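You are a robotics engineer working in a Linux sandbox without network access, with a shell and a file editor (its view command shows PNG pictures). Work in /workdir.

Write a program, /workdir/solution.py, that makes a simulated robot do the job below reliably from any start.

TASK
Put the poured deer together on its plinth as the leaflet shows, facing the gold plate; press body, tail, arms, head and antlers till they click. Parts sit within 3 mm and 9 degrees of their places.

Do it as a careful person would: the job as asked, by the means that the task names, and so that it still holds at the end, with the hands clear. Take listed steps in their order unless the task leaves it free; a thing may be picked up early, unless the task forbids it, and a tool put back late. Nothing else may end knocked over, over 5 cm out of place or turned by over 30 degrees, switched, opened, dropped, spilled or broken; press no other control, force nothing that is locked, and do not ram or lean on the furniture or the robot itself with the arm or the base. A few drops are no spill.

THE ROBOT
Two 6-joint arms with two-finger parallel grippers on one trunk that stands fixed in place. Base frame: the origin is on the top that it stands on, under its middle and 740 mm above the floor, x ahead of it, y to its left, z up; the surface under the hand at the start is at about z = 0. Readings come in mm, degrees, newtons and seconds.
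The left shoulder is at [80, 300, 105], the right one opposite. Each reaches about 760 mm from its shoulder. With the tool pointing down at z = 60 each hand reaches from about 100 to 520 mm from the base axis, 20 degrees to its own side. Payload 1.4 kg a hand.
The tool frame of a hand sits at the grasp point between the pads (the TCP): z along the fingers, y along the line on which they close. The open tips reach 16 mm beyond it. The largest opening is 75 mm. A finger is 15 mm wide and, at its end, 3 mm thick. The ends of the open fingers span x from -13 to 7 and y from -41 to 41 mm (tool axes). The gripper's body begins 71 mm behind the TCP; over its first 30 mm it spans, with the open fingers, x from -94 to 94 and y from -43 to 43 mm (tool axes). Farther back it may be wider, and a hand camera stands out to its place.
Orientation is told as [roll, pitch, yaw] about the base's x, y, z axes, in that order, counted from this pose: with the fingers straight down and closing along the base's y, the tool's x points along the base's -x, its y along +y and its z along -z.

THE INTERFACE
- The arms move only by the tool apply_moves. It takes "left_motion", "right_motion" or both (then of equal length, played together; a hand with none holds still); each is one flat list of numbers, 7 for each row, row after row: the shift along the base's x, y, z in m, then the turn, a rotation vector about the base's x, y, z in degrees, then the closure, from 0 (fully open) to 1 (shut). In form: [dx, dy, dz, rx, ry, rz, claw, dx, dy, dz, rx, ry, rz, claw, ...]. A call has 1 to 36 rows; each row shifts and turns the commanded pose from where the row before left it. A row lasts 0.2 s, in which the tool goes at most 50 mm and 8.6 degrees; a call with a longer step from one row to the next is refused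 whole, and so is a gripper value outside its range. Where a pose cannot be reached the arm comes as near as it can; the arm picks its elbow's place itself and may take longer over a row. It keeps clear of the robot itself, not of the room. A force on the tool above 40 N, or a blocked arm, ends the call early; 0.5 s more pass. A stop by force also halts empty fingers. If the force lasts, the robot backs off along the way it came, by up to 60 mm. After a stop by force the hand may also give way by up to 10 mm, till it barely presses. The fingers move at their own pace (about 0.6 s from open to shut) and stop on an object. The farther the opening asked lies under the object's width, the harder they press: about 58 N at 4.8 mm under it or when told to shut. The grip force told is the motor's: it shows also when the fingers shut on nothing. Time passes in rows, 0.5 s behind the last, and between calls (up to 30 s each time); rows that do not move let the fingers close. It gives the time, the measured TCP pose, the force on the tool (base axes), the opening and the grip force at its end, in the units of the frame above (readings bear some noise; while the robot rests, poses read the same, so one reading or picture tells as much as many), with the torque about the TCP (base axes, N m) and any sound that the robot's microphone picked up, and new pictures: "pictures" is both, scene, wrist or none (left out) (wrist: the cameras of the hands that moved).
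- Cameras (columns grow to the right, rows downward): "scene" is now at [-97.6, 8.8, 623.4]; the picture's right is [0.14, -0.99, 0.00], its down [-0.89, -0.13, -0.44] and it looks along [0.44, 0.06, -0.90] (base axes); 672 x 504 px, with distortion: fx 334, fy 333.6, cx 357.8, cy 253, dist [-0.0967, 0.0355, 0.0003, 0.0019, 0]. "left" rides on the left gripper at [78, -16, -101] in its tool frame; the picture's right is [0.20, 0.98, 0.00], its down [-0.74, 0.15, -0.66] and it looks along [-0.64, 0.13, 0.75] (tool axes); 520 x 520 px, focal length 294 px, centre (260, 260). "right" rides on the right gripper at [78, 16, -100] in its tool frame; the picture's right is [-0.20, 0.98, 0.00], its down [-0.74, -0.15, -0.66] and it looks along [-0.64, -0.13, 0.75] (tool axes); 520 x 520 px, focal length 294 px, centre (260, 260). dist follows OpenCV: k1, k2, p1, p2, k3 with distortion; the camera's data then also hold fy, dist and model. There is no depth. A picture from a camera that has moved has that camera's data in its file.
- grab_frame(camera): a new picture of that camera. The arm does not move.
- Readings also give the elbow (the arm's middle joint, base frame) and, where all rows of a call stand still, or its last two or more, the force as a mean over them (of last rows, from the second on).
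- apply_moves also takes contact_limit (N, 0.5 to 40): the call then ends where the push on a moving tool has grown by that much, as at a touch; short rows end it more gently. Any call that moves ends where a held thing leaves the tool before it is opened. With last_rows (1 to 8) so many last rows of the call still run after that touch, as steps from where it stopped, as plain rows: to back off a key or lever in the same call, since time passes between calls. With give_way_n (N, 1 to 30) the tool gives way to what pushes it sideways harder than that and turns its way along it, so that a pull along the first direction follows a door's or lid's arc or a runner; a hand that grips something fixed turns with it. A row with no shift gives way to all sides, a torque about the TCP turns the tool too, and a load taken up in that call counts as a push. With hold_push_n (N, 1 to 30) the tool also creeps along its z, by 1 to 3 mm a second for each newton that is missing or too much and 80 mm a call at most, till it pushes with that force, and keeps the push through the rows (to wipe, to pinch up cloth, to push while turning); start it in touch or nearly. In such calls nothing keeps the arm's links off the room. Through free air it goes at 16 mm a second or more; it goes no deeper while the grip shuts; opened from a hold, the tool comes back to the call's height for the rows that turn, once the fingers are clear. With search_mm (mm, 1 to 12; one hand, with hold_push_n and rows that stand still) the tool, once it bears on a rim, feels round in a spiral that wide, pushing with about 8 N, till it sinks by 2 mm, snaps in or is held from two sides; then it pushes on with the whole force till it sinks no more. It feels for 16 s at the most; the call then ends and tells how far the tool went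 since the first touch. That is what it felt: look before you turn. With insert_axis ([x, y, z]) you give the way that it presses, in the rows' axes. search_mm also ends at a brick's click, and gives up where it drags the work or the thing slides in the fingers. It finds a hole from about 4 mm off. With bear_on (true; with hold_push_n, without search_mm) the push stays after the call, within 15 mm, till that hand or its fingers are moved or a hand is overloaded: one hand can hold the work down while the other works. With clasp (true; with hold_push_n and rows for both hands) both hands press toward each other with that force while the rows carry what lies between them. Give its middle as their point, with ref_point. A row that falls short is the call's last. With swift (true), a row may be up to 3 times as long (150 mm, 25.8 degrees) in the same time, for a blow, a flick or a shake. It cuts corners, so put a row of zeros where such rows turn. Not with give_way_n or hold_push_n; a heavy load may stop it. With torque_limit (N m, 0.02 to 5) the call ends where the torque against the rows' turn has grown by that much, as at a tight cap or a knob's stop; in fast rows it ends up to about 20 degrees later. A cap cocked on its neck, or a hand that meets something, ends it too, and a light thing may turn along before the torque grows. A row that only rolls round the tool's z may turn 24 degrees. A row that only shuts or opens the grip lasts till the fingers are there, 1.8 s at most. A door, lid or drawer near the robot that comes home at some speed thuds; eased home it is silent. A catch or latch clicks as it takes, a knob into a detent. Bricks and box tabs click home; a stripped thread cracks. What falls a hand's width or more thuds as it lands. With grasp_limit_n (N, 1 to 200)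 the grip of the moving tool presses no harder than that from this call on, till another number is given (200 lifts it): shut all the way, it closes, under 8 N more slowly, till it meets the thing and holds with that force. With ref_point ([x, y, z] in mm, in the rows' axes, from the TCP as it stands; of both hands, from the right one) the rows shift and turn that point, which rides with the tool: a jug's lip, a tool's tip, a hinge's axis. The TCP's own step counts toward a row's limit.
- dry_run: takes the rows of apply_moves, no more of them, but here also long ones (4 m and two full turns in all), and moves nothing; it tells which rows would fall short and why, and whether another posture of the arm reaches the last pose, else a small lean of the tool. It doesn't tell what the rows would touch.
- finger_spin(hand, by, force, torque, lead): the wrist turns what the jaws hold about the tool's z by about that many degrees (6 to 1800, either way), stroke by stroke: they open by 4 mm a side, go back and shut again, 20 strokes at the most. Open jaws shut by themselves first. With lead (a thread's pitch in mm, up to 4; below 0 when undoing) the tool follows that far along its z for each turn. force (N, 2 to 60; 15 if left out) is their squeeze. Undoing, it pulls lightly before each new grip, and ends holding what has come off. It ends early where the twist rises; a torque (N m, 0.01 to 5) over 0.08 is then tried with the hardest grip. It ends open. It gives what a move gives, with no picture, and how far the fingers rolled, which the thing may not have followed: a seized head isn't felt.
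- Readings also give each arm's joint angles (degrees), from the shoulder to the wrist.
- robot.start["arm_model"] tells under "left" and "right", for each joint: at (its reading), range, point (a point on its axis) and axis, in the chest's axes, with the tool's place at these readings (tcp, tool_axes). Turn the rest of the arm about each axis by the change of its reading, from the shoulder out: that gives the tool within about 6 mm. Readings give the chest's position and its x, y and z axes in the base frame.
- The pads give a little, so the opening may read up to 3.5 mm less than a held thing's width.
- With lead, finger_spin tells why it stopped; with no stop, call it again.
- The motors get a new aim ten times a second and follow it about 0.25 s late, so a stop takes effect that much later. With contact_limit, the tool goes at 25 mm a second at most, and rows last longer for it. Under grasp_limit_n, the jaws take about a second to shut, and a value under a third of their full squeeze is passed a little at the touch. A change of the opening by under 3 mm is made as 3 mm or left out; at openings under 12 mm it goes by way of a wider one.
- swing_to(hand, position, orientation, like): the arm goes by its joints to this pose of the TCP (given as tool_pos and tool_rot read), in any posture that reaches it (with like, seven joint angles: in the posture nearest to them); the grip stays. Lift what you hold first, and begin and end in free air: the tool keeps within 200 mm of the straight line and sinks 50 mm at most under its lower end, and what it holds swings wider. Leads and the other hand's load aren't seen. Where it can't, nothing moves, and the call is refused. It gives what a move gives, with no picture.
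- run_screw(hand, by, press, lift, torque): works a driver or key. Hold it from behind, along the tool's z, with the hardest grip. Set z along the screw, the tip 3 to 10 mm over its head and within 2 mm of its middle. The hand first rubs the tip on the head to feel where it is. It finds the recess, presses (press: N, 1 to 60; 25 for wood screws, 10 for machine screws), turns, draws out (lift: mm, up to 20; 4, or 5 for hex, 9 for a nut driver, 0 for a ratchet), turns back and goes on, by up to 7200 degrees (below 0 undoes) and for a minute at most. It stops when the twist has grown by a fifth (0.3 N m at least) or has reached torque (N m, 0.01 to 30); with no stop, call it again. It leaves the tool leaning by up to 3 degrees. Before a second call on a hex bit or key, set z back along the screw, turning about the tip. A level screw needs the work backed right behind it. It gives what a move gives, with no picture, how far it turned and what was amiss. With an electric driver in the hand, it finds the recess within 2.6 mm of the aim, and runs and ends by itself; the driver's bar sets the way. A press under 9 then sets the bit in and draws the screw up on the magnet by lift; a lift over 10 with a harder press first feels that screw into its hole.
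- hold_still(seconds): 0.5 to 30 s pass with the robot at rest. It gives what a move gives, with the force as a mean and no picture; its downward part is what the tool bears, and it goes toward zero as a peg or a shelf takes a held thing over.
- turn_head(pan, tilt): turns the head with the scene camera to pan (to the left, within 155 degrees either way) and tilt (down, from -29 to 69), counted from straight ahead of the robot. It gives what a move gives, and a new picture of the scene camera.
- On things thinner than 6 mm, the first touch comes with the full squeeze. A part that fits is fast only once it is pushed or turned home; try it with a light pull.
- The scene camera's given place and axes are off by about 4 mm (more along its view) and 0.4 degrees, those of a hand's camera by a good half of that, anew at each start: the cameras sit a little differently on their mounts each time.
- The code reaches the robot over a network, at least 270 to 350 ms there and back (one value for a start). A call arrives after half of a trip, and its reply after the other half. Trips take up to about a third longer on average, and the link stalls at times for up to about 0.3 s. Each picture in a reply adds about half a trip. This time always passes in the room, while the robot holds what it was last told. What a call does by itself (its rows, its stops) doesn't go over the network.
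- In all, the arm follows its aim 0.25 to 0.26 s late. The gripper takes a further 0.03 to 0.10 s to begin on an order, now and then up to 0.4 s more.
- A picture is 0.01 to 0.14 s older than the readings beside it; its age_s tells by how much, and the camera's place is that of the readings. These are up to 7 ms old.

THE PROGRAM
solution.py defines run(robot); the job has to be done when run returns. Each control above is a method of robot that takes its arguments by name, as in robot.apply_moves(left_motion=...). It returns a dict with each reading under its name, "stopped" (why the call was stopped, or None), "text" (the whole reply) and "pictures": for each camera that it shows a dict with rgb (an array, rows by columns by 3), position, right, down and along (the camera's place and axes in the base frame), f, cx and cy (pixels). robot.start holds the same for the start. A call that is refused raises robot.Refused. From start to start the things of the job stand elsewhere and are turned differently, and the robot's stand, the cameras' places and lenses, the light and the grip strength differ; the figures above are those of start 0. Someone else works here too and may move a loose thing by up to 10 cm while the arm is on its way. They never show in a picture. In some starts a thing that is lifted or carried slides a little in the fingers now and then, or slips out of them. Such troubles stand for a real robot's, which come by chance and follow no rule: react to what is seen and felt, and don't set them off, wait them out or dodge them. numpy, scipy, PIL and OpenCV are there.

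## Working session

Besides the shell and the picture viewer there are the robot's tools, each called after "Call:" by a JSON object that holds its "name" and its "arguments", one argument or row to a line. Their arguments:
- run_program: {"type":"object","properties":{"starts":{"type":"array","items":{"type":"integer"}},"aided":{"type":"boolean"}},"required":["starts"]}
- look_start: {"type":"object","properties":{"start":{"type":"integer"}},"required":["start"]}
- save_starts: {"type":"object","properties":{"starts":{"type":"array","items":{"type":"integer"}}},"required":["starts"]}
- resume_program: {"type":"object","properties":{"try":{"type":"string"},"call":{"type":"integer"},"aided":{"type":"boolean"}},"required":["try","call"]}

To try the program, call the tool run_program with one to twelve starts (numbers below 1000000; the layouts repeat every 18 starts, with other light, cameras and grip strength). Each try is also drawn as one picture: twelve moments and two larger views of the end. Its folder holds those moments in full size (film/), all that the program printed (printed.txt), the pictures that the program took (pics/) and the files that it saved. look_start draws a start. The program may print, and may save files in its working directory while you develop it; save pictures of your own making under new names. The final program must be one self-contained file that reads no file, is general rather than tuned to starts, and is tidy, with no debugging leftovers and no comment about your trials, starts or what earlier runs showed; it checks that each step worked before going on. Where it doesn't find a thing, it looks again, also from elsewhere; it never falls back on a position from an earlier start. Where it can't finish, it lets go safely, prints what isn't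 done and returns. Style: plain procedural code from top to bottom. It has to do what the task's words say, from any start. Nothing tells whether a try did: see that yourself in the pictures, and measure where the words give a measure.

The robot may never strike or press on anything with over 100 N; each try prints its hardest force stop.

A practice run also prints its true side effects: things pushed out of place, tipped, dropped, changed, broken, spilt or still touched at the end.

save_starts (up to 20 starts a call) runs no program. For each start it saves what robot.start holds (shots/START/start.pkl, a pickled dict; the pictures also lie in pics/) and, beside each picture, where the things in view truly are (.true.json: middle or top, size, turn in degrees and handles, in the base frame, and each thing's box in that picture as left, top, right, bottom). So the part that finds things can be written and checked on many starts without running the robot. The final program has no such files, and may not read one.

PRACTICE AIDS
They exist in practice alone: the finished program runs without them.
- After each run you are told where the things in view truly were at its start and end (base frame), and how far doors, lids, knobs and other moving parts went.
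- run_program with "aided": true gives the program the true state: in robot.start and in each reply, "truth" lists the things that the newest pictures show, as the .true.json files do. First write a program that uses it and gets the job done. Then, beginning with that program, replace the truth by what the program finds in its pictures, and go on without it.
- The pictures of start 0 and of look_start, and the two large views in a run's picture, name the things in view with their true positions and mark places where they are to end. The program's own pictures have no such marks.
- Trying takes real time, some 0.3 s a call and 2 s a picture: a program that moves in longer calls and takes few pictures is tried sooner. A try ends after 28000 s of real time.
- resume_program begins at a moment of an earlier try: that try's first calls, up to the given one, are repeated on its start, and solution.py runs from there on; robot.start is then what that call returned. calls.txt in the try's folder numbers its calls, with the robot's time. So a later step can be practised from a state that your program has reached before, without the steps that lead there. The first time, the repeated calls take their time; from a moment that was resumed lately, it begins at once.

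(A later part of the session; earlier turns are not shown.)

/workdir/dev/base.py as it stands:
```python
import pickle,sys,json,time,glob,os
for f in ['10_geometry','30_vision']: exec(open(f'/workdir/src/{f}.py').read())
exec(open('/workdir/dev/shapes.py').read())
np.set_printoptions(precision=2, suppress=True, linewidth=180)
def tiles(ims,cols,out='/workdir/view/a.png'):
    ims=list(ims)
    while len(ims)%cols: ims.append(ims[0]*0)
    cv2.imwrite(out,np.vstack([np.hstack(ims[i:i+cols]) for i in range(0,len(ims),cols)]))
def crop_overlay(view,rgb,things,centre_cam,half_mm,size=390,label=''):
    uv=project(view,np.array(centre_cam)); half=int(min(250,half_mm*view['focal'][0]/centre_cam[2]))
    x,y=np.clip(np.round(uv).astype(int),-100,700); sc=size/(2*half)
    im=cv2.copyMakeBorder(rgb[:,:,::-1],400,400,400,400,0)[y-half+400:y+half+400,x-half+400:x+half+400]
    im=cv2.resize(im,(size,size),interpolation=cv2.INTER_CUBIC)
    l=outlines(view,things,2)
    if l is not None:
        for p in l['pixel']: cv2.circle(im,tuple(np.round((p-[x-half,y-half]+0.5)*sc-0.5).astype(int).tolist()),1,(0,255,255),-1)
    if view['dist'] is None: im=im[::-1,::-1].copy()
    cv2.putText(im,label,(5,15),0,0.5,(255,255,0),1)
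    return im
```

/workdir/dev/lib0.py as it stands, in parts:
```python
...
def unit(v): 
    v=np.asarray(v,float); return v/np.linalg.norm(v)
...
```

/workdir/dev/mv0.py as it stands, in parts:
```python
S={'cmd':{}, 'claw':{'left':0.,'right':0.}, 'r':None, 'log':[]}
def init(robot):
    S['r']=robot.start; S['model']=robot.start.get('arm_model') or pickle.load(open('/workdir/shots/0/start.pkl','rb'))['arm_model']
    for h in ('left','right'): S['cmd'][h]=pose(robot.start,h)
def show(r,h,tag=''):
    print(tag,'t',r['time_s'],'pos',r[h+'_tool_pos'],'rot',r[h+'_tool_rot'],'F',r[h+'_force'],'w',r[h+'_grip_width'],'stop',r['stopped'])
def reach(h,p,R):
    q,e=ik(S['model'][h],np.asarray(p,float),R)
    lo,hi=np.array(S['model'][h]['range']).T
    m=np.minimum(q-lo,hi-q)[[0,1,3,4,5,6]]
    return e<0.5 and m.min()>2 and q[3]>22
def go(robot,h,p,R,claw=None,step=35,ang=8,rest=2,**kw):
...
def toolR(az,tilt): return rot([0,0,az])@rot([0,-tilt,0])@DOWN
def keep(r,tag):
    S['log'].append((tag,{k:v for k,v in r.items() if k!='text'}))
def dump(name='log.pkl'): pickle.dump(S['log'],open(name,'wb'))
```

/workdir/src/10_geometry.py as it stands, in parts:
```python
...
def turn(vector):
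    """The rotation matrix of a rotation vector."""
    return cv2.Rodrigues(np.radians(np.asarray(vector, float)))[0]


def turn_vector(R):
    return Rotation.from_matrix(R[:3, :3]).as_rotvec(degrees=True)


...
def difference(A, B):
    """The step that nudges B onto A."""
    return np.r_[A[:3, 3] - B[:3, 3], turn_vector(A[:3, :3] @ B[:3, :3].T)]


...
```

View /workdir/view/a.png

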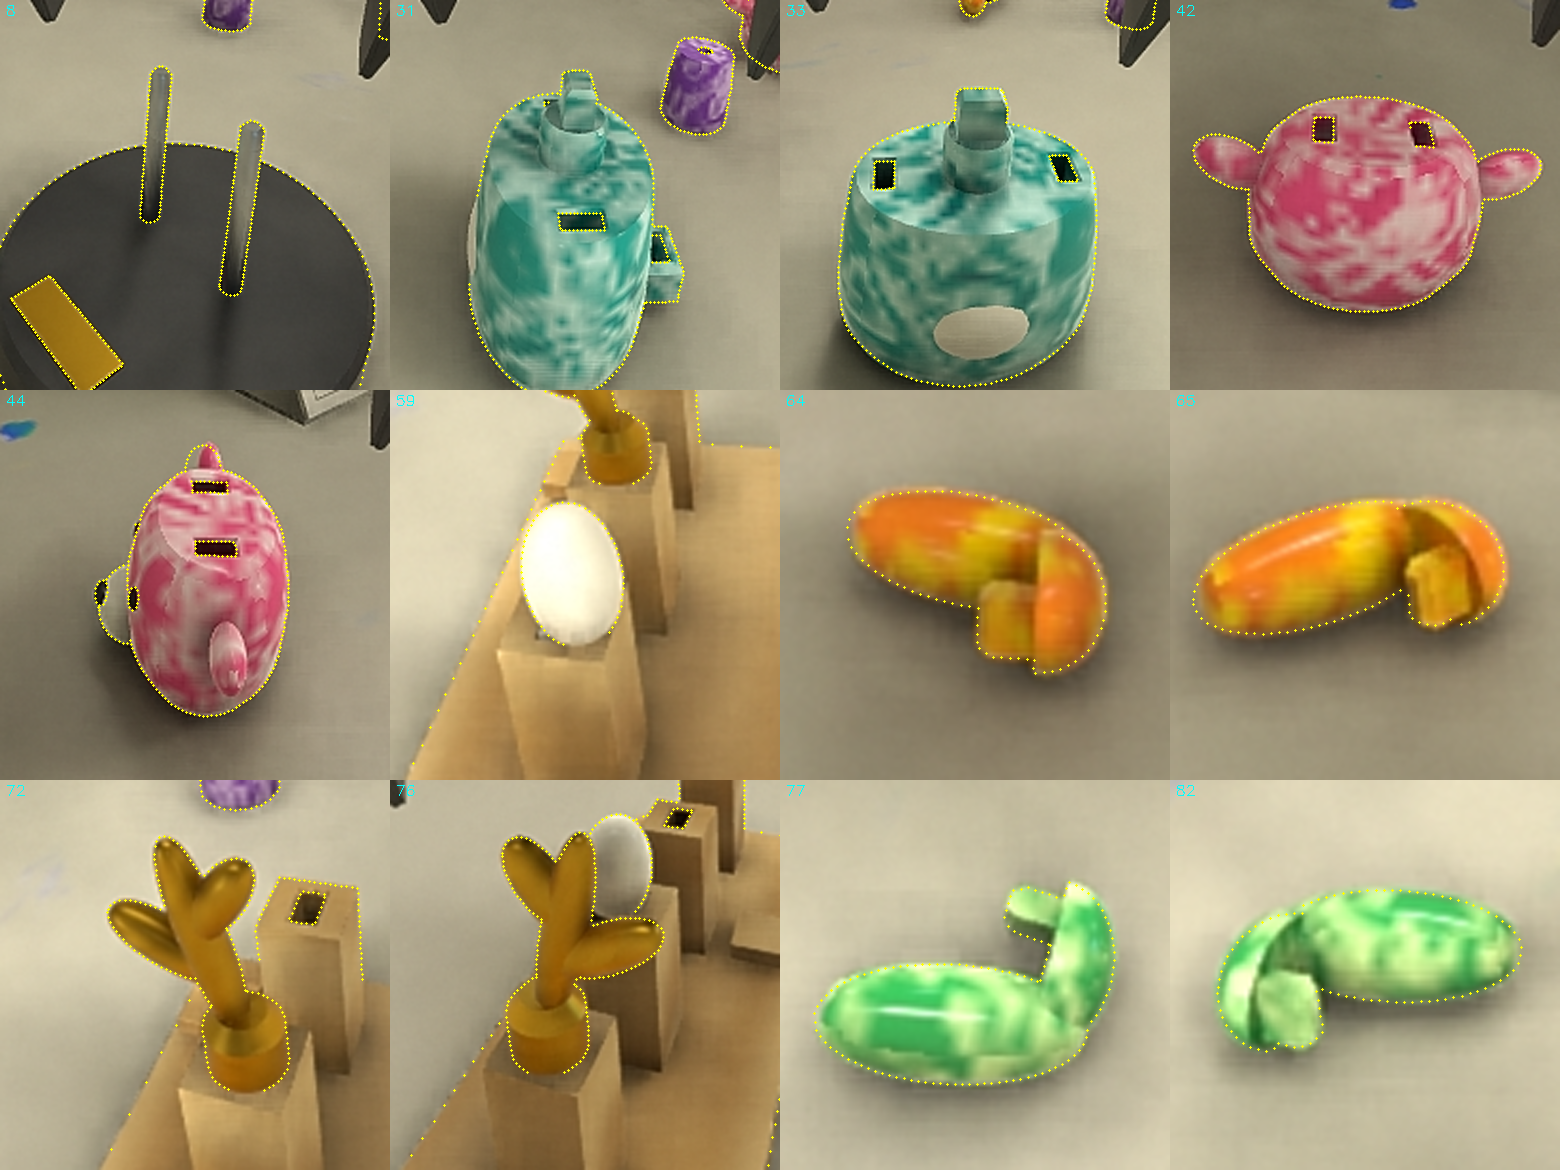

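```bash
cd /workdir; cat > dev/err1.py <<'E'
exec(open('/workdir/dev/base.py').read())
import importlib.util
ns={}; exec(open('dev/lib0.py').read(),ns)
P,objs,views=pickle.load(open('dev/fit2.pkl','rb'))
model=pickle.load(open('shots/12/start.pkl','rb'))['arm_model']
for h in ('left','right'):
    rows=[]
    for v in views:
        if v['h']!=h: continue
        p,R,J=ns['fk'](model[h],v['q']); c=v['pose0'][:3,3]
        M=np.array([np.r_[np.radians(np.cross(a,c-o)),a] for o,a in J]).T
        d=difference(v['pose'],v['pose0'])
        W=np.array([1,1,1,3,3,3.]); dq=np.linalg.solve(M,d)
        print(h[0],v['i'],v['n'],np.array(v['q'])[[0,1,3,4,5,6]].round().astype(int),'d',d,'dq',dq) if v['n']>250 else 0
E
python3 dev/err1.py
```

```text
l 1 317 [ 85  12  97  71  90 -88] d [-2.48 -1.98  0.75  0.21 -2.69 -0.08] dq [ 1.01  0.42  0.6  -1.07  2.7   0.94]
l 2 420 [ 80  24  82  75  90 -43] d [-3.9  -2.13 -1.76  0.44 -2.63 -0.38] dq [ 1.2   0.26  0.77 -1.03  2.67  0.82]
l 3 478 [72 28 76 76 90 -1] d [-4.87 -2.31 -4.73  0.81 -2.47 -0.36] dq [ 1.33  0.21  0.62 -0.81  2.61  0.94]
l 4 487 [65 23 84 74 90 41] d [-5.14 -3.16 -7.39  1.02 -2.32 -0.31] dq [ 1.43  0.27  0.34 -0.68  2.53  1.13]
l 5 345 [62 11 99 71 90 88] d [-4.19 -3.48 -7.49  0.87 -2.13 -0.34] dq [ 1.42  0.32  0.22 -0.79  2.28  1.09]
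l 6 666 [ 83  13  95  76 120 101] d [-2.64 -3.92 -7.45 -0.08 -2.18 -0.34] dq [ 1.29  0.9   0.03 -0.63  2.06  1.3 ]
l 7 563 [ 82   6 104  63 119  76] d [-3.32 -2.51 -7.65  0.3  -2.12 -0.17] dq [ 1.49  0.78  0.21 -0.38  2.28  1.22]
l 8 561 [ 82   6 104  63 119  76] d [-3.39 -2.59 -7.68  0.3  -2.12 -0.17] dq [ 1.5   0.8   0.19 -0.37  2.28  1.25]
l 9 565 [ 82   6 104  63 119  76] d [-3.4  -2.54 -7.7   0.3  -2.12 -0.18] dq [ 1.5   0.79  0.21 -0.38  2.28  1.23]
l 10 558 [ 82   6 104  63 119  76] d [-3.38 -2.5  -7.66  0.29 -2.11 -0.17] dq [ 1.5   0.77  0.22 -0.39  2.27  1.23]
l 11 549 [ 54  38  60  83  90 -92] d [-3.54 -4.19  3.06  1.22 -2.34 -0.38] dq [ 1.12 -0.21  0.9  -1.08  2.61  0.74]
l 12 479 [  53   32   69   79   90 -118] d [-2.98 -4.15  2.87  0.95 -2.34 -0.33] dq [ 1.04 -0.24  0.94 -1.36  2.43  0.73]
l 13 346 [ 53  20  87  54 113  48] d [-1.5  -2.61 -3.94  1.04 -1.38  0.27] dq [ 0.92  0.3  -0.   -0.05  2.02  0.6 ]
l 14 473 [46 13 98 40 90  0] d [-3.27 -2.41 -1.52  1.44 -1.27  0.37] dq [ 1.17 -0.01  0.25 -0.09  2.42  0.41]
l 15 393 [ 39  20  86  53  67 -48] d [-2.66 -1.29  0.94  1.76 -1.64  0.28] dq [ 1.08 -0.41  0.8  -0.76  2.72  0.51]
l 16 444 [ 27  -2 112  70  90 -85] d [-1.47 -1.5   4.09  1.5  -1.79 -0.39] dq [ 1.01 -0.8   0.77 -0.88  2.15  0.62]
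l 17 553 [ 21   8 101  71  90 -41] d [-2.08 -1.71  1.24  1.66 -1.49 -0.45] dq [ 1.03 -0.82  0.9  -0.87  2.08  0.57]
l 18 322 [12 12 96 72 90  0] d [-2.54 -1.62 -1.76  1.51 -1.43 -0.57] dq [ 0.94 -1.02  1.01 -1.06  1.77  0.38]
l 20 451 [ -2  -3 112  71  90  86] d [-1.33 -1.67 -2.09  1.26 -0.84 -0.34] dq [ 0.67 -0.61  0.47 -0.73  1.23  0.34]
l 21 431 [ 28   2 108  79 118 108] d [ 0.95 -2.52 -1.94  0.98 -1.85 -0.37] dq [ 1.09 -0.15  0.28 -0.76  1.6   1.11]
l 23 330 [ 12 -26 132  44  90   0] d [-2.41 -1.59 -1.94  1.41 -0.99  0.39] dq [ 1.43 -1.04  0.8  -0.43  2.29  0.8 ]
l 24 481 [ -1 -16 124  55  66 -54] d [-2.43  0.75  0.75  1.8  -0.83  0.09] dq [ 0.73 -1.21  0.97 -0.73  1.95  0.28]
l 25 499 [  -2    3  107   78   61 -106] d [ 0.25  1.57  2.8   2.01 -1.3  -0.61] dq [ 0.51 -1.14  1.09 -1.42  1.95  0.19]
l 26 450 [ 58 -14 122  72  90 -80] d [-1.74 -0.46  2.48  0.76 -2.49 -0.1 ] dq [ 1.29 -0.52  0.89 -1.06  2.52  1.15]
l 27 430 [ 49  -3 113  70  90 -38] d [-2.58 -1.46  0.32  1.22 -2.32 -0.4 ] dq [ 1.46 -0.49  0.78 -0.86  2.55  1.08]
l 28 615 [ 37   0 110  70  90  -1] d [-2.98 -1.62 -2.52  1.43 -1.88 -0.4 ] dq [ 1.37 -0.6   0.73 -0.76  2.27  0.99]
l 29 466 [ 25  -4 114  71  90  38] d [-2.68 -2.17 -3.94  1.53 -1.45 -0.42] dq [ 1.37 -0.55  0.47 -0.59  1.99  0.97]
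l 30 353 [ 18 -16 124  73  90  81] d [-2.06 -1.69 -4.3   1.37 -1.47 -0.34] dq [ 1.24 -0.7   0.58 -0.86  1.76  0.9 ]
l 31 343 [ 52 -12 121  80 118 107] d [ 0.09 -2.82 -3.78  0.41 -2.17 -0.48] dq [ 1.51  0.14  0.34 -0.77  1.79  1.5 ]
l 32 398 [ 49 -28 132  60 115  53] d [-1.4  -1.17 -4.44  0.79 -1.82 -0.06] dq [ 1.96 -0.28  0.55 -0.27  2.37  1.39]
l 33 500 [ 37 -36 136  50  90   0] d [-2.3  -0.3  -2.77  1.19 -1.62  0.49] dq [ 1.85 -0.97  0.8  -0.41  2.83  1.07]
l 34 445 [ 25 -27 131  59  66 -53] d [-1.86  1.43  0.53  1.72 -1.66  0.2 ] dq [ 1.3  -1.22  0.93 -0.81  2.61  0.83]
l 35 410 [  24  -11  120   78   61 -104] d [ 1.18  1.19  2.53  1.73 -2.1  -0.42] dq [ 0.93 -1.02  0.9  -1.54  2.36  0.93]
l 36 538 [ 15  17  89  73  90 -89] d [-1.77 -2.47  4.76  1.74 -1.53 -0.38] dq [ 0.88 -0.99  1.14 -1.18  2.08  0.48]
l 37 440 [ 11  29  73  78  90 -43] d [-1.88 -2.7   2.    1.69 -1.12 -0.35] dq [ 0.83 -0.91  1.14 -1.    1.88  0.47]
l 40 379 [-6 16 92 72 90 89] d [-2.59 -2.81 -1.33  1.12 -0.97 -0.54] dq [ 0.59 -0.98  1.13 -1.25  1.01  0.05]
l 41 377 [ 15  20  86  80 119 102] d [-1.06 -2.74 -0.68  1.05 -1.77 -0.61] dq [ 0.91 -0.92  1.13 -1.39  1.44  0.51]
l 42 284 [ 13   3 107  51 114  50] d [-0.16 -3.65 -1.06  1.3  -0.62  0.39] dq [ 1.16 -0.09 -0.1   0.32  1.82  1.13]
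l 44 464 [ -4   4 107  50  67 -49] d [-2.63 -0.86  1.33  1.76 -0.56  0.19] dq [ 0.73 -1.07  1.1  -0.86  1.92  0.34]
l 45 462 [  -6   22   84   80   61 -101] d [-0.68  0.83  3.37  1.99 -1.16 -0.38] dq [ 0.47 -1.35  1.6  -1.76  1.84  0.3 ]
r 47 382 [ 13 -23 128  74  90  34] d [-0.57  0.95  1.44 -2.41  1.41  0.36] dq [ 1.32  1.15 -0.97  1.74  2.02  0.98]
r 48 316 [ 28 -19 126  73  90  -1] d [ 0.58 -3.35  4.33 -2.84  0.81  0.3 ] dq [-0.05  0.93 -0.72  1.85  2.12 -0.34]
r 49 436 [ 44 -22 128  74  90 -36] d [ 2.75 -5.51  7.32 -3.42 -0.19  0.36] dq [-0.71  0.78 -0.59  2.04  2.59 -1.09]
r 55 440 [ 5 24 80 75 90 41] d [ 0.79  5.63  1.75 -2.09  2.2   0.58] dq [ 1.29  1.87 -2.99  3.49  1.91  0.7 ]
r 56 506 [13 31 70 79 90 -1] d [ 0.92  1.65  6.09 -2.53  2.07  0.31] dq [ 0.62  2.   -3.35  3.91  2.02  0.3 ]
r 57 389 [ 21  27  78  76  90 -42] d [ 2.01 -1.83  8.72 -3.04  1.46  0.22] dq [ 0.08  1.67 -2.8   3.59  2.3  -0.13]
r 58 440 [ 26  14  94  72  90 -88] d [ 4.01 -2.95  7.34 -3.13  1.03  0.26] dq [-0.28  1.58 -2.33  3.05  2.35 -0.54]
r 59 430 [  8  16  91  75  60 -97] d [ 2.1  -3.4   4.8  -3.1   1.75  0.65] dq [ 0.37  1.79 -2.47  2.92  2.84 -0.15]
r 60 432 [  8   5 106  49  67 -46] d [-2.56 -3.66  2.85 -2.48  2.27 -0.29] dq [ 0.15  1.27 -1.3   2.77  2.16 -0.35]
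r 61 566 [ 12  -1 113  38  90  -1] d [-3.53 -0.26  0.84 -2.2   2.26 -0.55] dq [ 0.61  1.08 -0.94  2.54  2.02  0.18]
r 62 502 [ 17   2 109  48 112  44] d [-1.85  1.62 -1.62 -2.16  1.86 -0.31] dq [ 0.95  1.41 -1.42  2.66  1.88  0.67]
r 63 443 [ 19  14  95  75 120  96] d [ 1.01  3.02 -3.32 -2.33  1.03  0.55] dq [ 1.06  1.96 -2.34  2.48  1.82  0.71]
r 64 330 [ 39  37  61  61  67 -48] d [ 0.35 -8.08  2.37 -3.75  0.61 -0.47] dq [-0.22  1.5  -2.19  3.81  2.45 -0.67]
r 65 339 [46 27 79 44 90 -1] d [-0.13 -6.38 -0.86 -3.26  0.79 -0.45] dq [-0.19  1.08 -1.06  2.89  1.59 -0.6 ]
r 66 265 [ 54  36  63  61 113  47] d [-0.5  -3.67 -3.38 -3.26  0.4  -0.2 ] dq [ 0.18  1.6  -2.16  3.34  1.65 -0.21]
r 67 551 [ 7 14 94 72 90 86] d [ 1.89  5.65 -3.04 -2.24  1.75  0.52] dq [ 1.3   1.87 -2.7   2.85  2.    0.78]
r 68 467 [11 28 76 77 90 40] d [ 0.63  3.69  2.09 -2.32  1.86  0.27] dq [ 0.88  1.81 -3.11  3.58  1.91  0.62]
r 69 396 [20 34 65 80 90 -1] d [ 0.25  0.65  6.49 -2.81  1.65  0.27] dq [ 0.48  1.87 -3.36  3.99  2.09  0.2 ]
r 70 425 [ 28  30  73  78  90 -42] d [ 2.34 -1.83  8.52 -3.25  1.14  0.33] dq [ 0.07  1.75 -2.92  3.71  2.31 -0.25]
r 71 463 [ 33  16  92  72  90 -87] d [ 4.78 -3.25  7.04 -3.29  0.7   0.32] dq [-0.42  1.61 -2.33  3.12  2.36 -0.73]
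r 72 600 [ 17  18  89  75  60 -95] d [ 3.03 -4.87  3.89 -3.18  1.34  0.67] dq [ 0.    1.89 -2.5   3.15  2.67 -0.67]
r 73 390 [ 17   8 103  48  68 -45] d [-1.78 -5.23  3.   -2.94  1.93 -0.32] dq [-0.03  1.32 -1.46  3.05  2.22 -0.57]
r 74 387 [ 19   3 109  38  89  -2] d [-3.19 -1.77  0.88 -2.49  2.03 -0.52] dq [ 0.39  1.09 -1.04  2.69  1.91 -0.05]
r 75 533 [ 22   5 106  47 111  42] d [-1.78  0.67 -1.99 -2.43  1.69 -0.36] dq [ 0.78  1.42 -1.42  2.66  1.92  0.5 ]
r 76 381 [ 25  15  93  74 120  95] d [ 1.89  1.93 -3.33 -2.29  0.99  0.45] dq [ 0.72  2.12 -2.53  2.47  1.65  0.4 ]
r 77 500 [ 20  -7 117  70  90  85] d [ 0.91  3.17 -3.14 -2.63  1.31  0.59] dq [ 1.17  1.83 -1.92  2.22  2.    0.6 ]
r 78 455 [ 25   3 107  70  90  40] d [ 0.14  0.23  1.81 -2.79  1.21  0.32] dq [ 0.59  1.31 -1.77  2.73  2.03  0.28]
r 79 432 [ 34   7 103  70  90  -1] d [ 0.51 -2.6   5.61 -3.17  0.64  0.3 ] dq [ 0.15  0.98 -1.39  2.71  2.28 -0.15]
r 80 521 [ 44   4 106  70  90 -41] d [ 3.96 -5.32  8.09 -3.35  0.16  0.32] dq [-0.67  0.99 -1.28  2.71  2.32 -0.98]
r 81 574 [ 49  -6 116  70  90 -86] d [ 6.25 -4.89  7.39 -3.58 -0.31  0.31] dq [-1.13  1.26 -1.32  2.54  2.6  -1.44]
r 82 436 [  17    0  110   80   62 -111] d [ 5.38 -5.25  4.04 -3.11  1.14  0.98] dq [-0.28  2.06 -2.14  2.49  2.83 -0.89]
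r 83 550 [ 18 -21 128  58  64 -58] d [-0.76 -7.54  3.83 -3.18  1.76 -0.2 ] dq [-0.57  1.55 -1.01  2.6   2.31 -1.13]
r 84 491 [ 33 -33 136  48  89  -1] d [-1.93 -6.07 -0.17 -2.94  1.16 -0.62] dq [-0.37  0.79 -0.02  1.83  1.7  -0.69]
r 85 532 [ 51 -22 129  58 116  57] d [ 0.75 -4.9  -2.74 -2.92  0.32 -0.04] dq [-0.12  1.08 -0.44  1.59  1.51 -0.56]
r 86 513 [ 53  -1 112  80 118 111] d [ 3.06 -1.65 -4.05 -2.63 -0.39  0.8 ] dq [-0.02  1.62 -1.35  1.36  2.   -0.53]
```

```bash
cd /workdir; cat > dev/err2.py <<'E'
exec(open('/workdir/dev/base.py').read())
ns={}; exec(open('dev/lib0.py').read(),ns)
P,objs,views=pickle.load(open('dev/fit2.pkl','rb'))
model=pickle.load(open('shots/12/start.pkl','rb'))['arm_model']
def feats(h,v,prev):
    p,R,J=ns['fk'](model[h],v['q']); c=v['pose0'][:3,3]; q=np.array(v['q'])[[0,1,3,4,5,6]]
    tw=lambda o,a:np.r_[np.radians(np.cross(a,c-o)),a]
    M=np.array([tw(o,a) for o,a in J]).T
    F={}
    F['off']=M
    F['toolT']=np.vstack([R,np.zeros((3,3))])
    F['toolR']=np.array([tw(c,a) for a in R.T]).T
    F['baseT']=np.vstack([np.eye(3),np.zeros((3,3))])
    F['baseR']=np.array([tw(J[0][0],a) for a in np.eye(3)[:2]]).T
    ms=[((J[1][0]+J[2][0])/2,1.4,1),((J[2][0]+J[3][0])/2,1.0,2),(J[4][0],0.8,3),(J[5][0]+R[:,2]*60,0.7,4)]
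    tau=np.array([sum(m*9.8*np.cross((x-o)/1000,[0,0,-1])@a for x,m,k in ms if k>=i) for i,(o,a) in enumerate(J)])
    F['sag']=(M*tau)[:,1:5]
    F['sign']=(M*np.tanh(tau*10))[:,1:5]
    F['scale']=M*(q-np.array([0,26,74,60,90,0]))/60
    F['dir']=M*np.tanh((q-np.array(prev)[[0,1,3,4,5,6]])*2)
    F['len']=np.array([np.r_[unit(J[2][0]-J[1][0]),0,0,0],np.r_[unit(J[3][0]-J[2][0]),0,0,0],np.r_[J[1][1],0,0,0]]).T
    F['sin']=np.hstack([M*np.sin(np.radians(q)),M*np.cos(np.radians(q))])
    F['twist']=np.array([tw(J[i][0],unit(np.cross(J[i][1],x))) for i,x in ((1,J[2][0]-J[1][0]),(2,J[3][0]-J[2][0]))]+[tw(J[i][0],unit(J[i+1][0]-J[i][0])) for i in (1,2)]+[tw(J[4][0],np.cross(J[3][1],J[4][1]))]).T
    return F,tau
W=np.array([1,1,1,3,3,3.])
for h in ('left','right'):
    vs=[v for v in views if v['h']==h]
    data=[(feats(h,v,vs[max(i-1,0)]['q']),difference(v['pose'],v['pose0'])) for i,v in enumerate(vs) if v['n']>300]
    print(h,len(data),'tau range',np.min([d[0][1] for d in data],0),np.max([d[0][1] for d in data],0))
    for use in (['off'],['off','toolT'],['off','toolT','toolR'],['off','toolT','sag'],['off','toolT','toolR','sag'],['off','toolT','toolR','sag','sign'],['off','toolT','toolR','sag','dir'],['off','toolT','toolR','sag','baseT','baseR'],['off','toolT','toolR','sag','scale'],['off','toolT','toolR','sag','len'],['off','toolT','toolR','sag','twist'],['off','toolT','toolR','sag','sin']):
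        A=np.vstack([np.hstack([F[k] for k in use])*W[:,None] for (F,_),d in data]); b=np.concatenate([d*W for _,d in data])
        x=np.linalg.solve(A.T@A+np.eye(A.shape[1])*0.01,A.T@b); r=(b-A@x).reshape(-1,6)/W
        print(use[2:],'rms',np.sqrt((r**2).mean(0)),'\n     ',x)
E
python3 dev/err2.py
```

```text
left 39 tau range [ 0.    1.19  4.96  0.05 -0.32  0.  ] [ 0.   10.28  6.07  1.13  0.32  0.  ]
[] rms [1.41 1.49 2.09 0.51 0.47 0.15] 
      [ 1.05 -0.31  0.64 -0.84  2.12  0.72]
[] rms [1.09 0.97 2.03 0.49 0.43 0.19] 
      [ 0.97 -0.2   1.1  -1.43  2.12  0.51  0.51 -1.16 -2.88]
['toolR'] rms [1.07 0.97 2.05 0.44 0.37 0.16] 
      [ 0.98 -0.24  1.12 -1.48  2.06  1.53  0.82  1.04 -2.83 -0.26  0.22  1.02]
['sag'] rms [1.07 0.95 1.98 0.47 0.38 0.19] 
      [ 0.99 -0.69  0.68 -1.39  2.14  0.52  0.61 -1.15 -1.85  0.07  0.05  0.42  0.15]
['toolR', 'sag'] rms [1.04 0.95 1.97 0.41 0.3  0.17] 
      [ 0.98 -0.78  1.09 -1.63  2.05  1.85  0.96  1.71 -2.97 -0.28  0.33  1.34  0.07  0.01  0.26 -0.83]
['toolR', 'sag', 'sign'] rms [1.02 0.98 1.96 0.4  0.31 0.16] 
      [ 0.98 -0.39  0.55 -2.01  2.04  1.93  0.95  1.9  -3.01 -0.28  0.32  1.41  0.07  0.02  0.17 -2.46 -0.39  0.55  0.43  0.49]
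['toolR', 'sag', 'dir'] rms [1.02 0.97 1.93 0.4  0.3  0.15] 
      [ 0.95 -0.8   1.79 -1.78  2.03  1.87  0.96  1.81 -3.74 -0.24  0.38  1.35  0.08 -0.09  0.22 -1.14 -0.06 -0.09  0.   -0.02 -0.06  0.03]
['toolR', 'sag', 'baseT', 'baseR'] rms [0.53 0.42 0.24 0.08 0.12 0.1 ] 
      [ 0.54  0.17 -0.02 -0.53  1.47  0.59  0.82  0.14 -0.11 -0.07  0.2   0.38  0.04 -0.    0.52  0.77 -0.37 -0.52 -2.89  0.06 -1.09]
['toolR', 'sag', 'scale'] rms [0.98 0.86 1.96 0.41 0.3  0.19] 
      [ 0.89 -3.15  2.15 -1.87  2.04  2.67  1.27  3.5  -2.64 -0.29  0.33  2.17  0.34 -0.21  0.79 -3.52  0.14 -2.13  0.11  0.67 -1.68 -0.02]
['toolR', 'sag', 'len'] rms [1.02 0.98 1.96 0.4  0.27 0.16] 
      [ 0.64 -0.79  1.12 -1.66  2.08  1.14  0.77  0.85 -3.12 -0.18  0.33  0.94  0.07  0.01  0.29 -0.82 -0.11 -0.01 -1.98]
['toolR', 'sag', 'twist'] rms [1.06 0.98 1.97 0.4  0.25 0.13] 
      [ 0.76 -0.8   1.1  -1.64  1.67  1.27  0.97  1.52 -2.87 -0.16  0.32  1.28  0.07  0.01  0.31 -0.73  0.18  0.27  0.13  0.26 -0.53]
['toolR', 'sag', 'sin'] rms [0.97 0.87 1.89 0.4  0.31 0.18] 
      [ 0.87 -4.21  2.75 -4.27  3.79  2.79  1.31  3.73 -2.58 -0.3   0.34  2.23  0.4  -0.22  0.88 -1.97  0.21 -2.44 -0.5   2.52 -1.85 -0.04  0.02  1.74  0.02  0.43
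  0.75 -0.08]
right 34 tau range [ 0.    1.54  4.91  0.01 -0.32  0.  ] [ 0.   10.81  6.08  1.14  0.32  0.  ]
[] rms [2.27 3.52 2.24 0.34 0.3  0.14] 
      [ 0.31  1.19 -1.53  2.56  2.22 -0.04]
[] rms [1.66 2.02 2.42 0.34 0.34 0.14] 
      [ 0.32  1.53 -1.76  2.38  2.23 -0.04  3.22  0.48 -1.55]
['toolR'] rms [1.6  2.05 2.24 0.18 0.27 0.11] 
      [ 0.32  1.39 -1.61  2.13  2.3  -1.28  2.88  3.17 -1.75 -0.24  0.5   1.24]
['sag'] rms [1.53 2.1  1.76 0.27 0.35 0.14] 
      [ 0.31  2.16 -5.15  2.71  2.21 -0.04  3.32  0.45  0.79 -0.09  0.55  0.29  1.21]
['toolR', 'sag'] rms [1.45 2.1  1.66 0.18 0.34 0.1 ] 
      [ 0.32  2.05 -4.57  2.35  2.29 -1.12  2.99  2.8  -0.6  -0.25  0.4   1.08 -0.09  0.5   0.11  0.1 ]
['toolR', 'sag', 'sign'] rms [1.45 2.05 1.66 0.18 0.35 0.11] 
      [ 0.32  1.02 -2.41  2.68  2.29 -1.11  3.07  2.81 -0.47 -0.25  0.42  1.08 -0.09  0.54  0.15 -1.89  1.02 -2.41 -0.35  0.56]
['toolR', 'sag', 'dir'] rms [1.34 1.95 1.67 0.18 0.34 0.12] 
      [ 0.41  2.08 -3.93  2.04  2.31 -0.79  2.83  2.27 -2.04 -0.25  0.42  0.73 -0.09  0.43  0.08 -0.04 -0.21  0.03  0.07  0.08 -0.09 -0.01]
['toolR', 'sag', 'baseT', 'baseR'] rms [0.53 0.43 0.37 0.09 0.1  0.1 ] 
      [ 0.57 -0.39 -0.35  2.21  1.91  0.12  2.97  0.89 -2.39 -0.1   0.19  0.11  0.05  0.1   0.47  1.   10.15  1.46 -1.83 -0.18 -0.41]
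['toolR', 'sag', 'scale'] rms [1.08 1.08 1.4  0.19 0.37 0.29] 
      [ 0.83  3.27 -4.78  1.36  2.29 -0.71  2.52  2.01 -1.91 -0.26  0.33  0.64 -0.19  0.48  1.3  -1.04 -1.33  1.64  1.1   2.22 -1.    0.04]
['toolR', 'sag', 'len'] rms [0.81 1.9  0.6  0.13 0.13 0.1 ] 
      [ 0.65 -0.55 -0.73  2.28  2.22 -0.1   3.99  1.49  1.11 -0.09  0.22  0.35  0.05  0.12  0.63  0.68  1.91  8.75 -2.14]
['toolR', 'sag', 'twist'] rms [1.51 1.91 1.66 0.22 0.32 0.12] 
      [ 0.75  2.06 -4.52  2.34  2.   -1.27  2.99  3.2  -0.64 -0.22  0.41  1.22 -0.09  0.49  0.1   0.14  0.15  0.51  0.18 -0.41 -0.14]
['toolR', 'sag', 'sin'] rms [1.09 1.08 1.38 0.18 0.35 0.29] 
      [ 1.32  2.54 -4.86  3.56  2.25 -0.65  2.43  1.88 -1.89 -0.26  0.31  0.57 -0.18  0.5   1.67 -0.85 -1.71  1.65  0.27 -0.81  0.04  0.1  -0.39 -0.04 -1.24 -3.6
  0.93  0.03]
```

```bash
cd /workdir; cat > dev/e3.py <<'E'
def run(robot):
    init(robot); keep(robot.start,'start')
    for h,o,s in (('left','right',1),('right','left',-1)):
        go(robot,h,[300,s*200,150],toolR(-s*30,15))
        go(robot,o,[300,-s*200,200],toolR(s*45,50))
        go(robot,o,[300,-s*60,200],toolR(s*85,50))
        for az,tilt,claw in ((-135,10,0),(-90,10,0),(-90,10,1),(-45,10,0.5),(0,10,0),(0,10,1),(45,5,0),(60,0,0.7),(-90,60,0),(-90,60,1),(-45,60,0.3),(-130,50,0.3)):
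            R=toolR(s*az,tilt); p=np.array([300,s*(10 if az<=-45 else 45),125 if tilt<30 else 150])
            if not reach(h,p,R): print('no',az,tilt); continue
            go(robot,h,p,R,claw=claw,rest=4)
            a=robot.grab_frame(camera=h); b=robot.grab_frame(camera=o)
            r=dict(S['r']); r['pictures']={**a['pictures'],**b['pictures']}; keep(r,(h,az,tilt,claw)); show(r,h)
        go(robot,h,[300,s*200,150],toolR(-s*30,15),claw=0)
        go(robot,o,[300,-s*200,200],toolR(s*45,50))
    print(a['text']); print(a.keys())
    for c in (0.1,0.2,0.4,0.6,0.8,0.9,0.95,1,0):
        r=go(robot,'right',*S['cmd']['right'],claw=c,rest=4); print(c,r['right_grip_width'],r['right_grip_force'])
    r=robot.dry_run(right_motion=[-0.25,0.2,0,0,0,0,0, 0.6,0,0,0,0,0,0]); print(r)
    r=robot.dry_run(right_motion=[0.01,0.0,0,0,0,0,0]); print(r)
    r=robot.turn_head(pan=0,tilt=60); print(r['pictures']['scene'].keys(), r['pictures']['scene']['position'])
    r=robot.turn_head(pan=40,tilt=60); print(r['pictures']['scene']['position'])
    r=robot.turn_head(pan=0,tilt=40); print(r['pictures']['scene']['position'])
    dump()
E
cat dev/lib0.py dev/mv0.py dev/e3.py > solution.py
```

```text
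(no output)
```

Call:
{"name": "run_program", "arguments": {
  "starts": [2]
}}

```text
start 2: the program ran to its end; ended at 117 s after 90 calls; force stops 0; side effects: none; picture: runs/005_start2/film.png
truly, at the start (base frame, mm): figure plinth middle [202.0, 221.0, 32.0], turned -161.0 degrees; deer leg middle [286.0, -54.0, 18.0], turned -26.0 degrees; deer leg middle [273.0, 14.0, 18.0], turned -159.0 degrees; bell collar middle [409.0, -58.0, 6.0], turned -35.0 degrees; deer body middle [523.0, 247.0, 37.0], turned 31.0 degrees; deer head middle [199.0, 87.0, 23.0], turned -84.0 degrees; deer tail middle [389.0, -264.0, 51.0], turned -99.0 degrees; deer arm middle [216.0, -110.0, 10.0], turned -93.0 degrees; antler middle [384.0, -221.0, 61.0], turned 171.0 degrees; deer arm middle [221.0, -222.0, 10.0], turned 144.0 degrees; antler middle [365.0, -346.0, 61.0], turned -9.0 degrees; figure parts rack middle [385.0, -264.0, 22.0], turned -99.0 degrees; deer leaflet middle [624.0, -83.0, 133.0], turned -99.0 degrees
truly, at the end (base frame, mm): figure plinth middle [202.0, 221.0, 32.0], turned -161.0 degrees; deer leg middle [286.0, -54.0, 18.0], turned -26.0 degrees; deer leg middle [273.0, 14.0, 18.0], turned -159.0 degrees; bell collar middle [409.0, -58.0, 6.0], turned -35.0 degrees; deer body middle [523.0, 247.0, 37.0], turned 31.0 degrees; deer head middle [199.0, 87.0, 23.0], turned -84.0 degrees; deer tail middle [389.0, -264.0, 51.0], turned -99.0 degrees; deer arm middle [216.0, -110.0, 10.0], turned -93.0 degrees; antler middle [384.0, -221.0, 61.0], turned 171.0 degrees; deer arm middle [221.0, -222.0, 10.0], turned 144.0 degrees; antler middle [365.0, -346.0, 61.0], turned -9.0 degrees; figure parts rack middle [385.0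, -264.0, 22.0], turned -99.0 degrees; deer leaflet middle [624.0, -83.0, 133.0], turned -99.0 degrees
6] rot [0.7, -11.0, -112.0] F [-0.4, 0.9, -0.4] w 22.2 stop None
OFF [300  10 150] [299.   34.9 140.5] None 
 t 31.6 pos [299.0, 34.9, 140.5] rot [26.2, 7.3, -168.7] F [-0.3, 1.2, -0.7] w 74.7 stop None
 t 36.5 pos [299.4, 9.3, 150.8] rot [0.7, -59.7, -90.5] F [0.0, -0.4, -0.4] w 0.0 stop None
 t 40.3 pos [300.0, 10.7, 150.9] rot [0.6, -59.9, -45.4] F [-0.2, 0.4, -0.1] w 52.8 stop None
no -130 50
OFF [300 -10 125] [299.1 -51.1 129.9] None 
 t 56.1 pos [299.1, -51.1, 129.9] rot [-1.3, -11.0, 112.0] F [0.3, -1.0, -1.2] w 75.0 stop None
OFF [300 -10 125] [299.1 -51.1 129.9] None 
 t 58.1 pos [299.1, -51.1, 129.9] rot [-1.3, -11.0, 112.0] F [-0.4, -1.2, 0.3] w 75.0 stop None
OFF [300 -10 125] [299.  -50.9 130.3] None 
 t 60.6 pos [299.0, -50.9, 130.3] rot [-1.1, -11.2, 112.3] F [-0.4, 0.1, 0.1] w 0.0 stop None
OFF [300 -10 125] [298.8 -51.1 130.2] None 
 t 63.1 pos [298.8, -51.1, 130.2] rot [-1.1, -10.9, 111.9] F [0.1, 0.7, 0.3] w 38.0 stop None
 t 65.6 pos [299.2, -50.6, 130.3] rot [-1.2, -11.0, 111.9] F [0.2, -0.4, 0.3] w 75.0 stop None
 t 68.7 pos [299.0, -50.6, 129.8] rot [-1.0, -11.1, 111.7] F [-0.5, 0.3, 0.9] w 0.0 stop None
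 t 71.1 pos [299.3, -50.9, 129.9] rot [-1.0, -11.1, 111.6] F [0.8, 1.1, -1.0] w 74.7 stop None
 t 73.7 pos [298.9, -50.6, 129.8] rot [-1.0, -11.1, 111.6] F [1.0, 0.3, 0.6] w 22.8 stop None
OFF [300 -10 150] [297.5 -35.5 138.4] None 
 t 77.4 pos [297.5, -35.5, 138.4] rot [-26.5, 7.4, 168.4] F [-0.7, -2.0, -0.8] w 75.0 stop None
 t 82.3 pos [301.6, -10.0, 150.9] rot [-1.1, -59.7, 91.0] F [0.6, 0.2, -0.2] w 0.0 stop None
 t 86.1 pos [301.6, -10.9, 150.2] rot [-1.5, -59.8, 46.5] F [1.0, -0.4, -0.3] w 52.4 stop None
no -130 50
taken
dict_keys(['stopped', 'text', 'taken', 'pictures'])
0.1 68.0 0.0
0.2 60.0 0.0
0.4 45.0 0.1
0.6 30.0 0.1
0.8 15.0 0.1
0.9 8.0 0.2
0.95 3.2 0.0
1 0.0 44.0
0 75.0 0.0
{'stopped': None, 'text': 'right hand would fall short: row 2 (row 2: joint 4 at its end (1 is at the shoulder); short by 240.0 mm and 0.0 degrees; no clear posture reaches the last pose from here)', 'right hand would fall short': 'row 2 (row 2: joint 4 at its end (1 is at the shoulder); short by 240.0 mm and 0.0 degrees; no clear posture reaches the last pose from here)', 'pictures': {}}
{'stopped': None, 'text': 'every row is in reach', 'every row is in reach': '', 'pictures': {}}
dict_keys(['position', 'right', 'down', 'along', 'f', 'cx', 'cy', 'fy', 'dist', 'model', 'age_s', 'rgb']) [-92.7  -0.  627.5]
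[-108.5   43.3  627.5]
[-74.2   0.1 654.3]
```

```bash
cd /workdir; head -16 runs/005_start2/printed.txt | cut -c1-150; python3 - <<'E'
import pickle,cv2,numpy as np
L=pickle.load(open('runs/005_start2/log.pkl','rb'))
ims=[]
for i in (1,3,9,10,11,20):
    t,r=L[i]; o='right' if t[0]=='left' else 'left'
    im=r['pictures'][o]['rgb'][::-1,::-1,::-1].astype(float); im=(255*(im/255)**0.6).astype(np.uint8).copy(); cv2.putText(im,str(t),(5,15),0,0.5,(0,255,255),1); ims.append(im)
cv2.imwrite('view/a.png',np.vstack([np.hstack(ims[:3]),np.hstack(ims[3:])]))
E
```

```text
OFF [300  10 125] [300.9  51.6 131.6] None 
 t 10.8 pos [300.9, 51.6, 131.6] rot [1.0, -10.9, -112.3] F [-1.0, 0.2, -1.6] w 75.0 stop None
OFF [300  10 125] [300.9  51.6 131.6] None 
 t 12.8 pos [300.9, 51.6, 131.6] rot [1.0, -10.9, -112.3] F [-0.9, -0.5, -0.2] w 75.0 stop None
OFF [300  10 125] [299.9  50.7 131.3] None 
 t 15.3 pos [299.9, 50.7, 131.3] rot [1.0, -10.9, -112.6] F [-0.2, 0.2, -1.1] w 0.0 stop None
OFF [300  10 125] [300.3  51.1 131.3] None 
 t 17.8 pos [300.3, 51.1, 131.3] rot [1.0, -10.9, -112.5] F [0.6, -0.5, 0.6] w 38.0 stop None
 t 19.8 pos [300.4, 51.1, 131.3] rot [1.0, -10.9, -112.5] F [-0.2, 0.6, 0.5] w 75.0 stop None
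 t 23.0 pos [300.2, 51.0, 131.3] rot [1.0, -10.9, -112.5] F [-0.2, 1.5, -0.8] w 0.0 stop None
 t 25.4 pos [300.2, 50.8, 131.4] rot [1.1, -10.9, -112.6] F [-1.1, 0.1, 0.3] w 75.0 stop None
 t 28.0 pos [300.0, 50.9, 131.6] rot [0.7, -11.0, -112.0] F [-0.4, 0.9, -0.4] w 22.2 stop None
OFF [300  10 150] [299.   34.9 140.5] None 
 t 31.6 pos [299.0, 34.9, 140.5] rot [26.2, 7.3, -168.7] F [-0.3, 1.2, -0.7] w 74.7 stop None
 t 36.5 pos [299.4, 9.3, 150.8] rot [0.7, -59.7, -90.5] F [0.0, -0.4, -0.4] w 0.0 stop None
 t 40.3 pos [300.0, 10.7, 150.9] rot [0.6, -59.9, -45.4] F [-0.2, 0.4, -0.1] w 52.8 stop None
```

View /workdir/view/a.png

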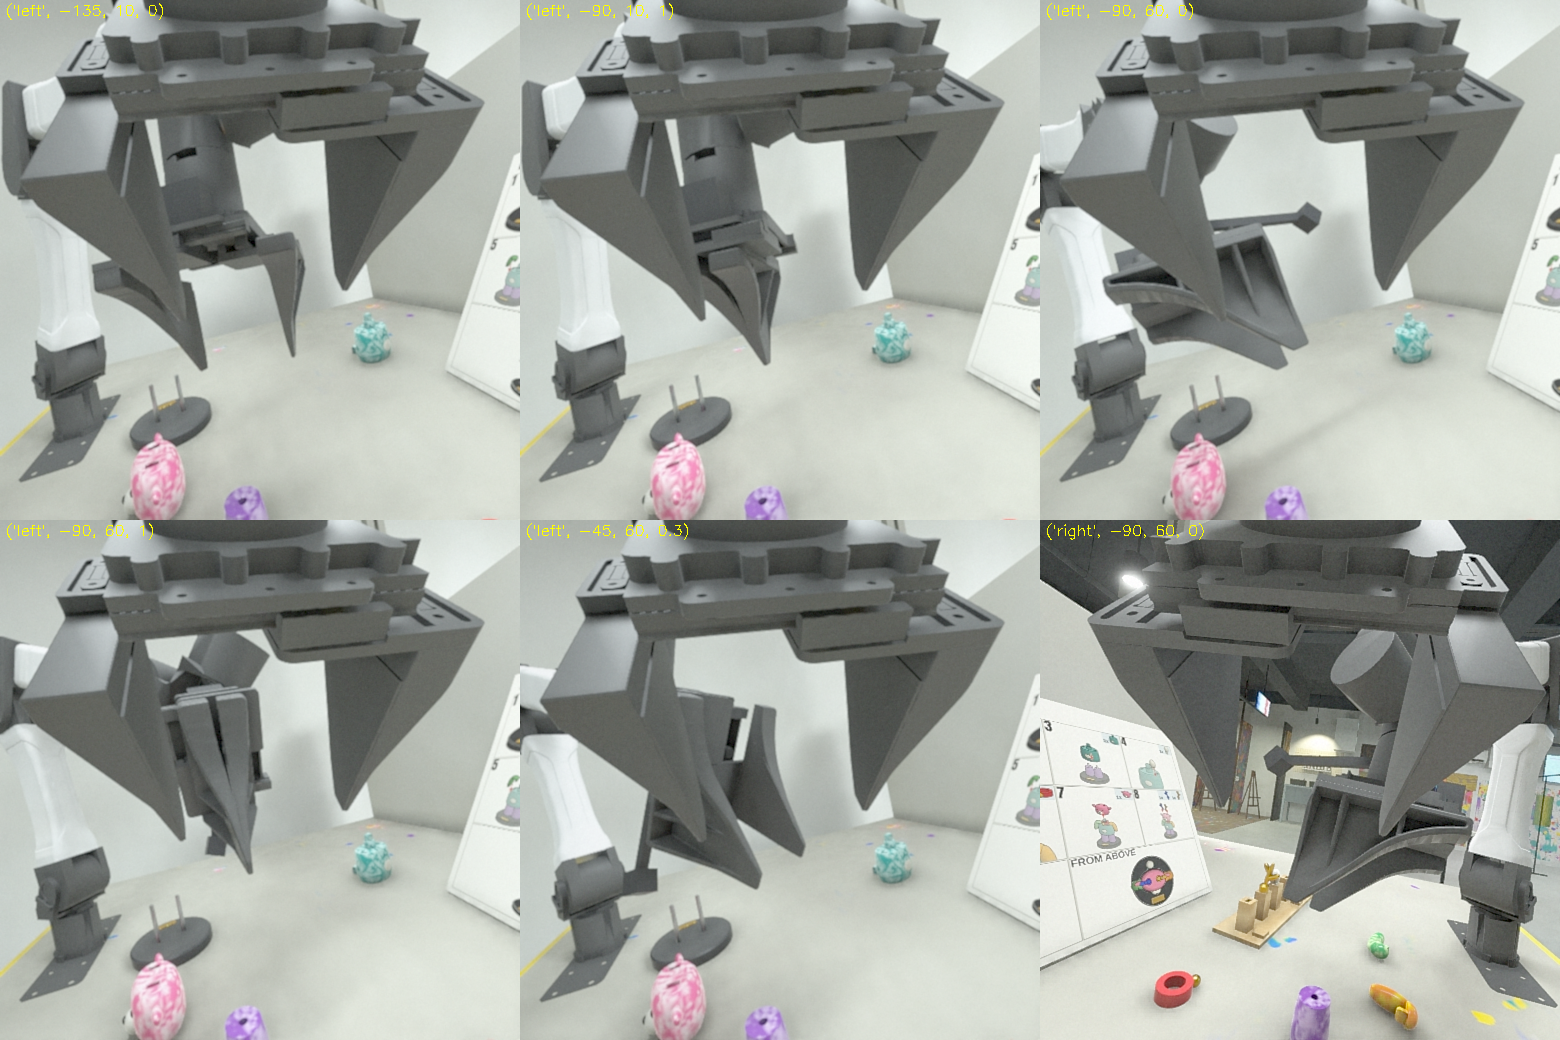

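```bash
cd /workdir; cat > dev/k1.py <<'E'
exec(open('/workdir/dev/base.py').read())
ns={}; exec(open('dev/lib0.py').read(),ns)
DOWN=ns['DOWN']
from scipy.optimize import least_squares
data=[]
for f in ('runs/004_start12/log.pkl','runs/005_start2/log.pkl'):
    for t,r in pickle.load(open(f,'rb')):
        for h in ('left','right'): data.append((h,np.array(r[h+'_joint angles'])[[0,1,3,4,5,6]],*ns['pose'](r,h)))
def fk(k,h,q):
    s=1 if h=='left' else -1
    A=turn((0,0,-s*q[0])); d=lambda a:A@np.array([np.sin(np.radians(a)),0,np.cos(np.radians(a))])
    Wr=A@turn((0,q[1]+q[2]+q[3]-180,0)); R=Wr@turn((s*(q[4]-90),0,0))@turn((0,0,s*q[5]))@DOWN
    p=np.array([60,s*300,105])+A@[k[0],0,0]+k[1]*d(q[1])+k[2]*d(q[1]+q[2]-k[3])+Wr@[k[4],0,-k[5]]+R@[k[6],k[8],k[7]]
    return p,R
res=lambda k:np.concatenate([fk(k,h,q)[0]-p for h,q,p,R in data])
o=least_squares(res,[20,264,252,13.7,0,74,44,165,0]); print(o.x, np.abs(o.fun).max(), o.fun.std())
print(max(np.abs(turn_vector(fk(o.x,h,q)[1]@R.T)).max() for h,q,p,R in data))
for s in range(0,18,3):
    m=pickle.load(open(f'shots/{s}/start.pkl','rb'))['arm_model']['right']; P=np.array(m['point']); print(P[0],P[1],np.linalg.norm(P[3]-P[1]),np.linalg.norm(P[4]-P[3]),m['range'])
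E
python3 dev/k1.py
```

```text
[ 20.15 263.96 252.02  13.73   0.13  73.64  43.96 166.51  -0.05] 0.6337181362544015 0.20869196396803527
0.1489601955986982
[  60.  -300.   -40.9] [  80.  -299.8    0. ] 264.08235457902146 252.1726789325124 [[-148.0, 173.0], [-88.0, 118.0], [0.0, 0.0], [2.0, 175.0], [-88.0, 88.0], [2.0, 178.0], [-118.0, 118.0]]
[  60.  -300.   -40.9] [  80.  -299.9    0. ] 264.0385956635885 252.269102349059 [[-148.0, 173.0], [-88.0, 118.0], [0.0, 0.0], [2.0, 175.0], [-88.0, 88.0], [2.0, 178.0], [-118.0, 118.0]]
[  60.  -300.   -40.9] [  80.  -299.8    0. ] 264.0363800691109 252.29405462673904 [[-148.0, 173.0], [-88.0, 118.0], [0.0, 0.0], [2.0, 175.0], [-88.0, 88.0], [2.0, 178.0], [-118.0, 118.0]]
[  60.  -300.   -40.9] [  80.  -299.9    0. ] 263.9942991808725 252.25409808365848 [[-148.0, 173.0], [-88.0, 118.0], [0.0, 0.0], [2.0, 175.0], [-88.0, 88.0], [2.0, 178.0], [-118.0, 118.0]]
[  60.  -300.   -40.9] [  80.  -299.9    0. ] 264.0816919061221 252.15808533537054 [[-148.0, 173.0], [-88.0, 118.0], [0.0, 0.0], [2.0, 175.0], [-88.0, 88.0], [2.0, 178.0], [-118.0, 118.0]]
[  60.  -300.   -40.9] [  80.  -299.8    0. ] 264.03920163490875 252.23064841529467 [[-148.0, 173.0], [-88.0, 118.0], [0.0, 0.0], [2.0, 175.0], [-88.0, 88.0], [2.0, 178.0], [-118.0, 118.0]]
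```

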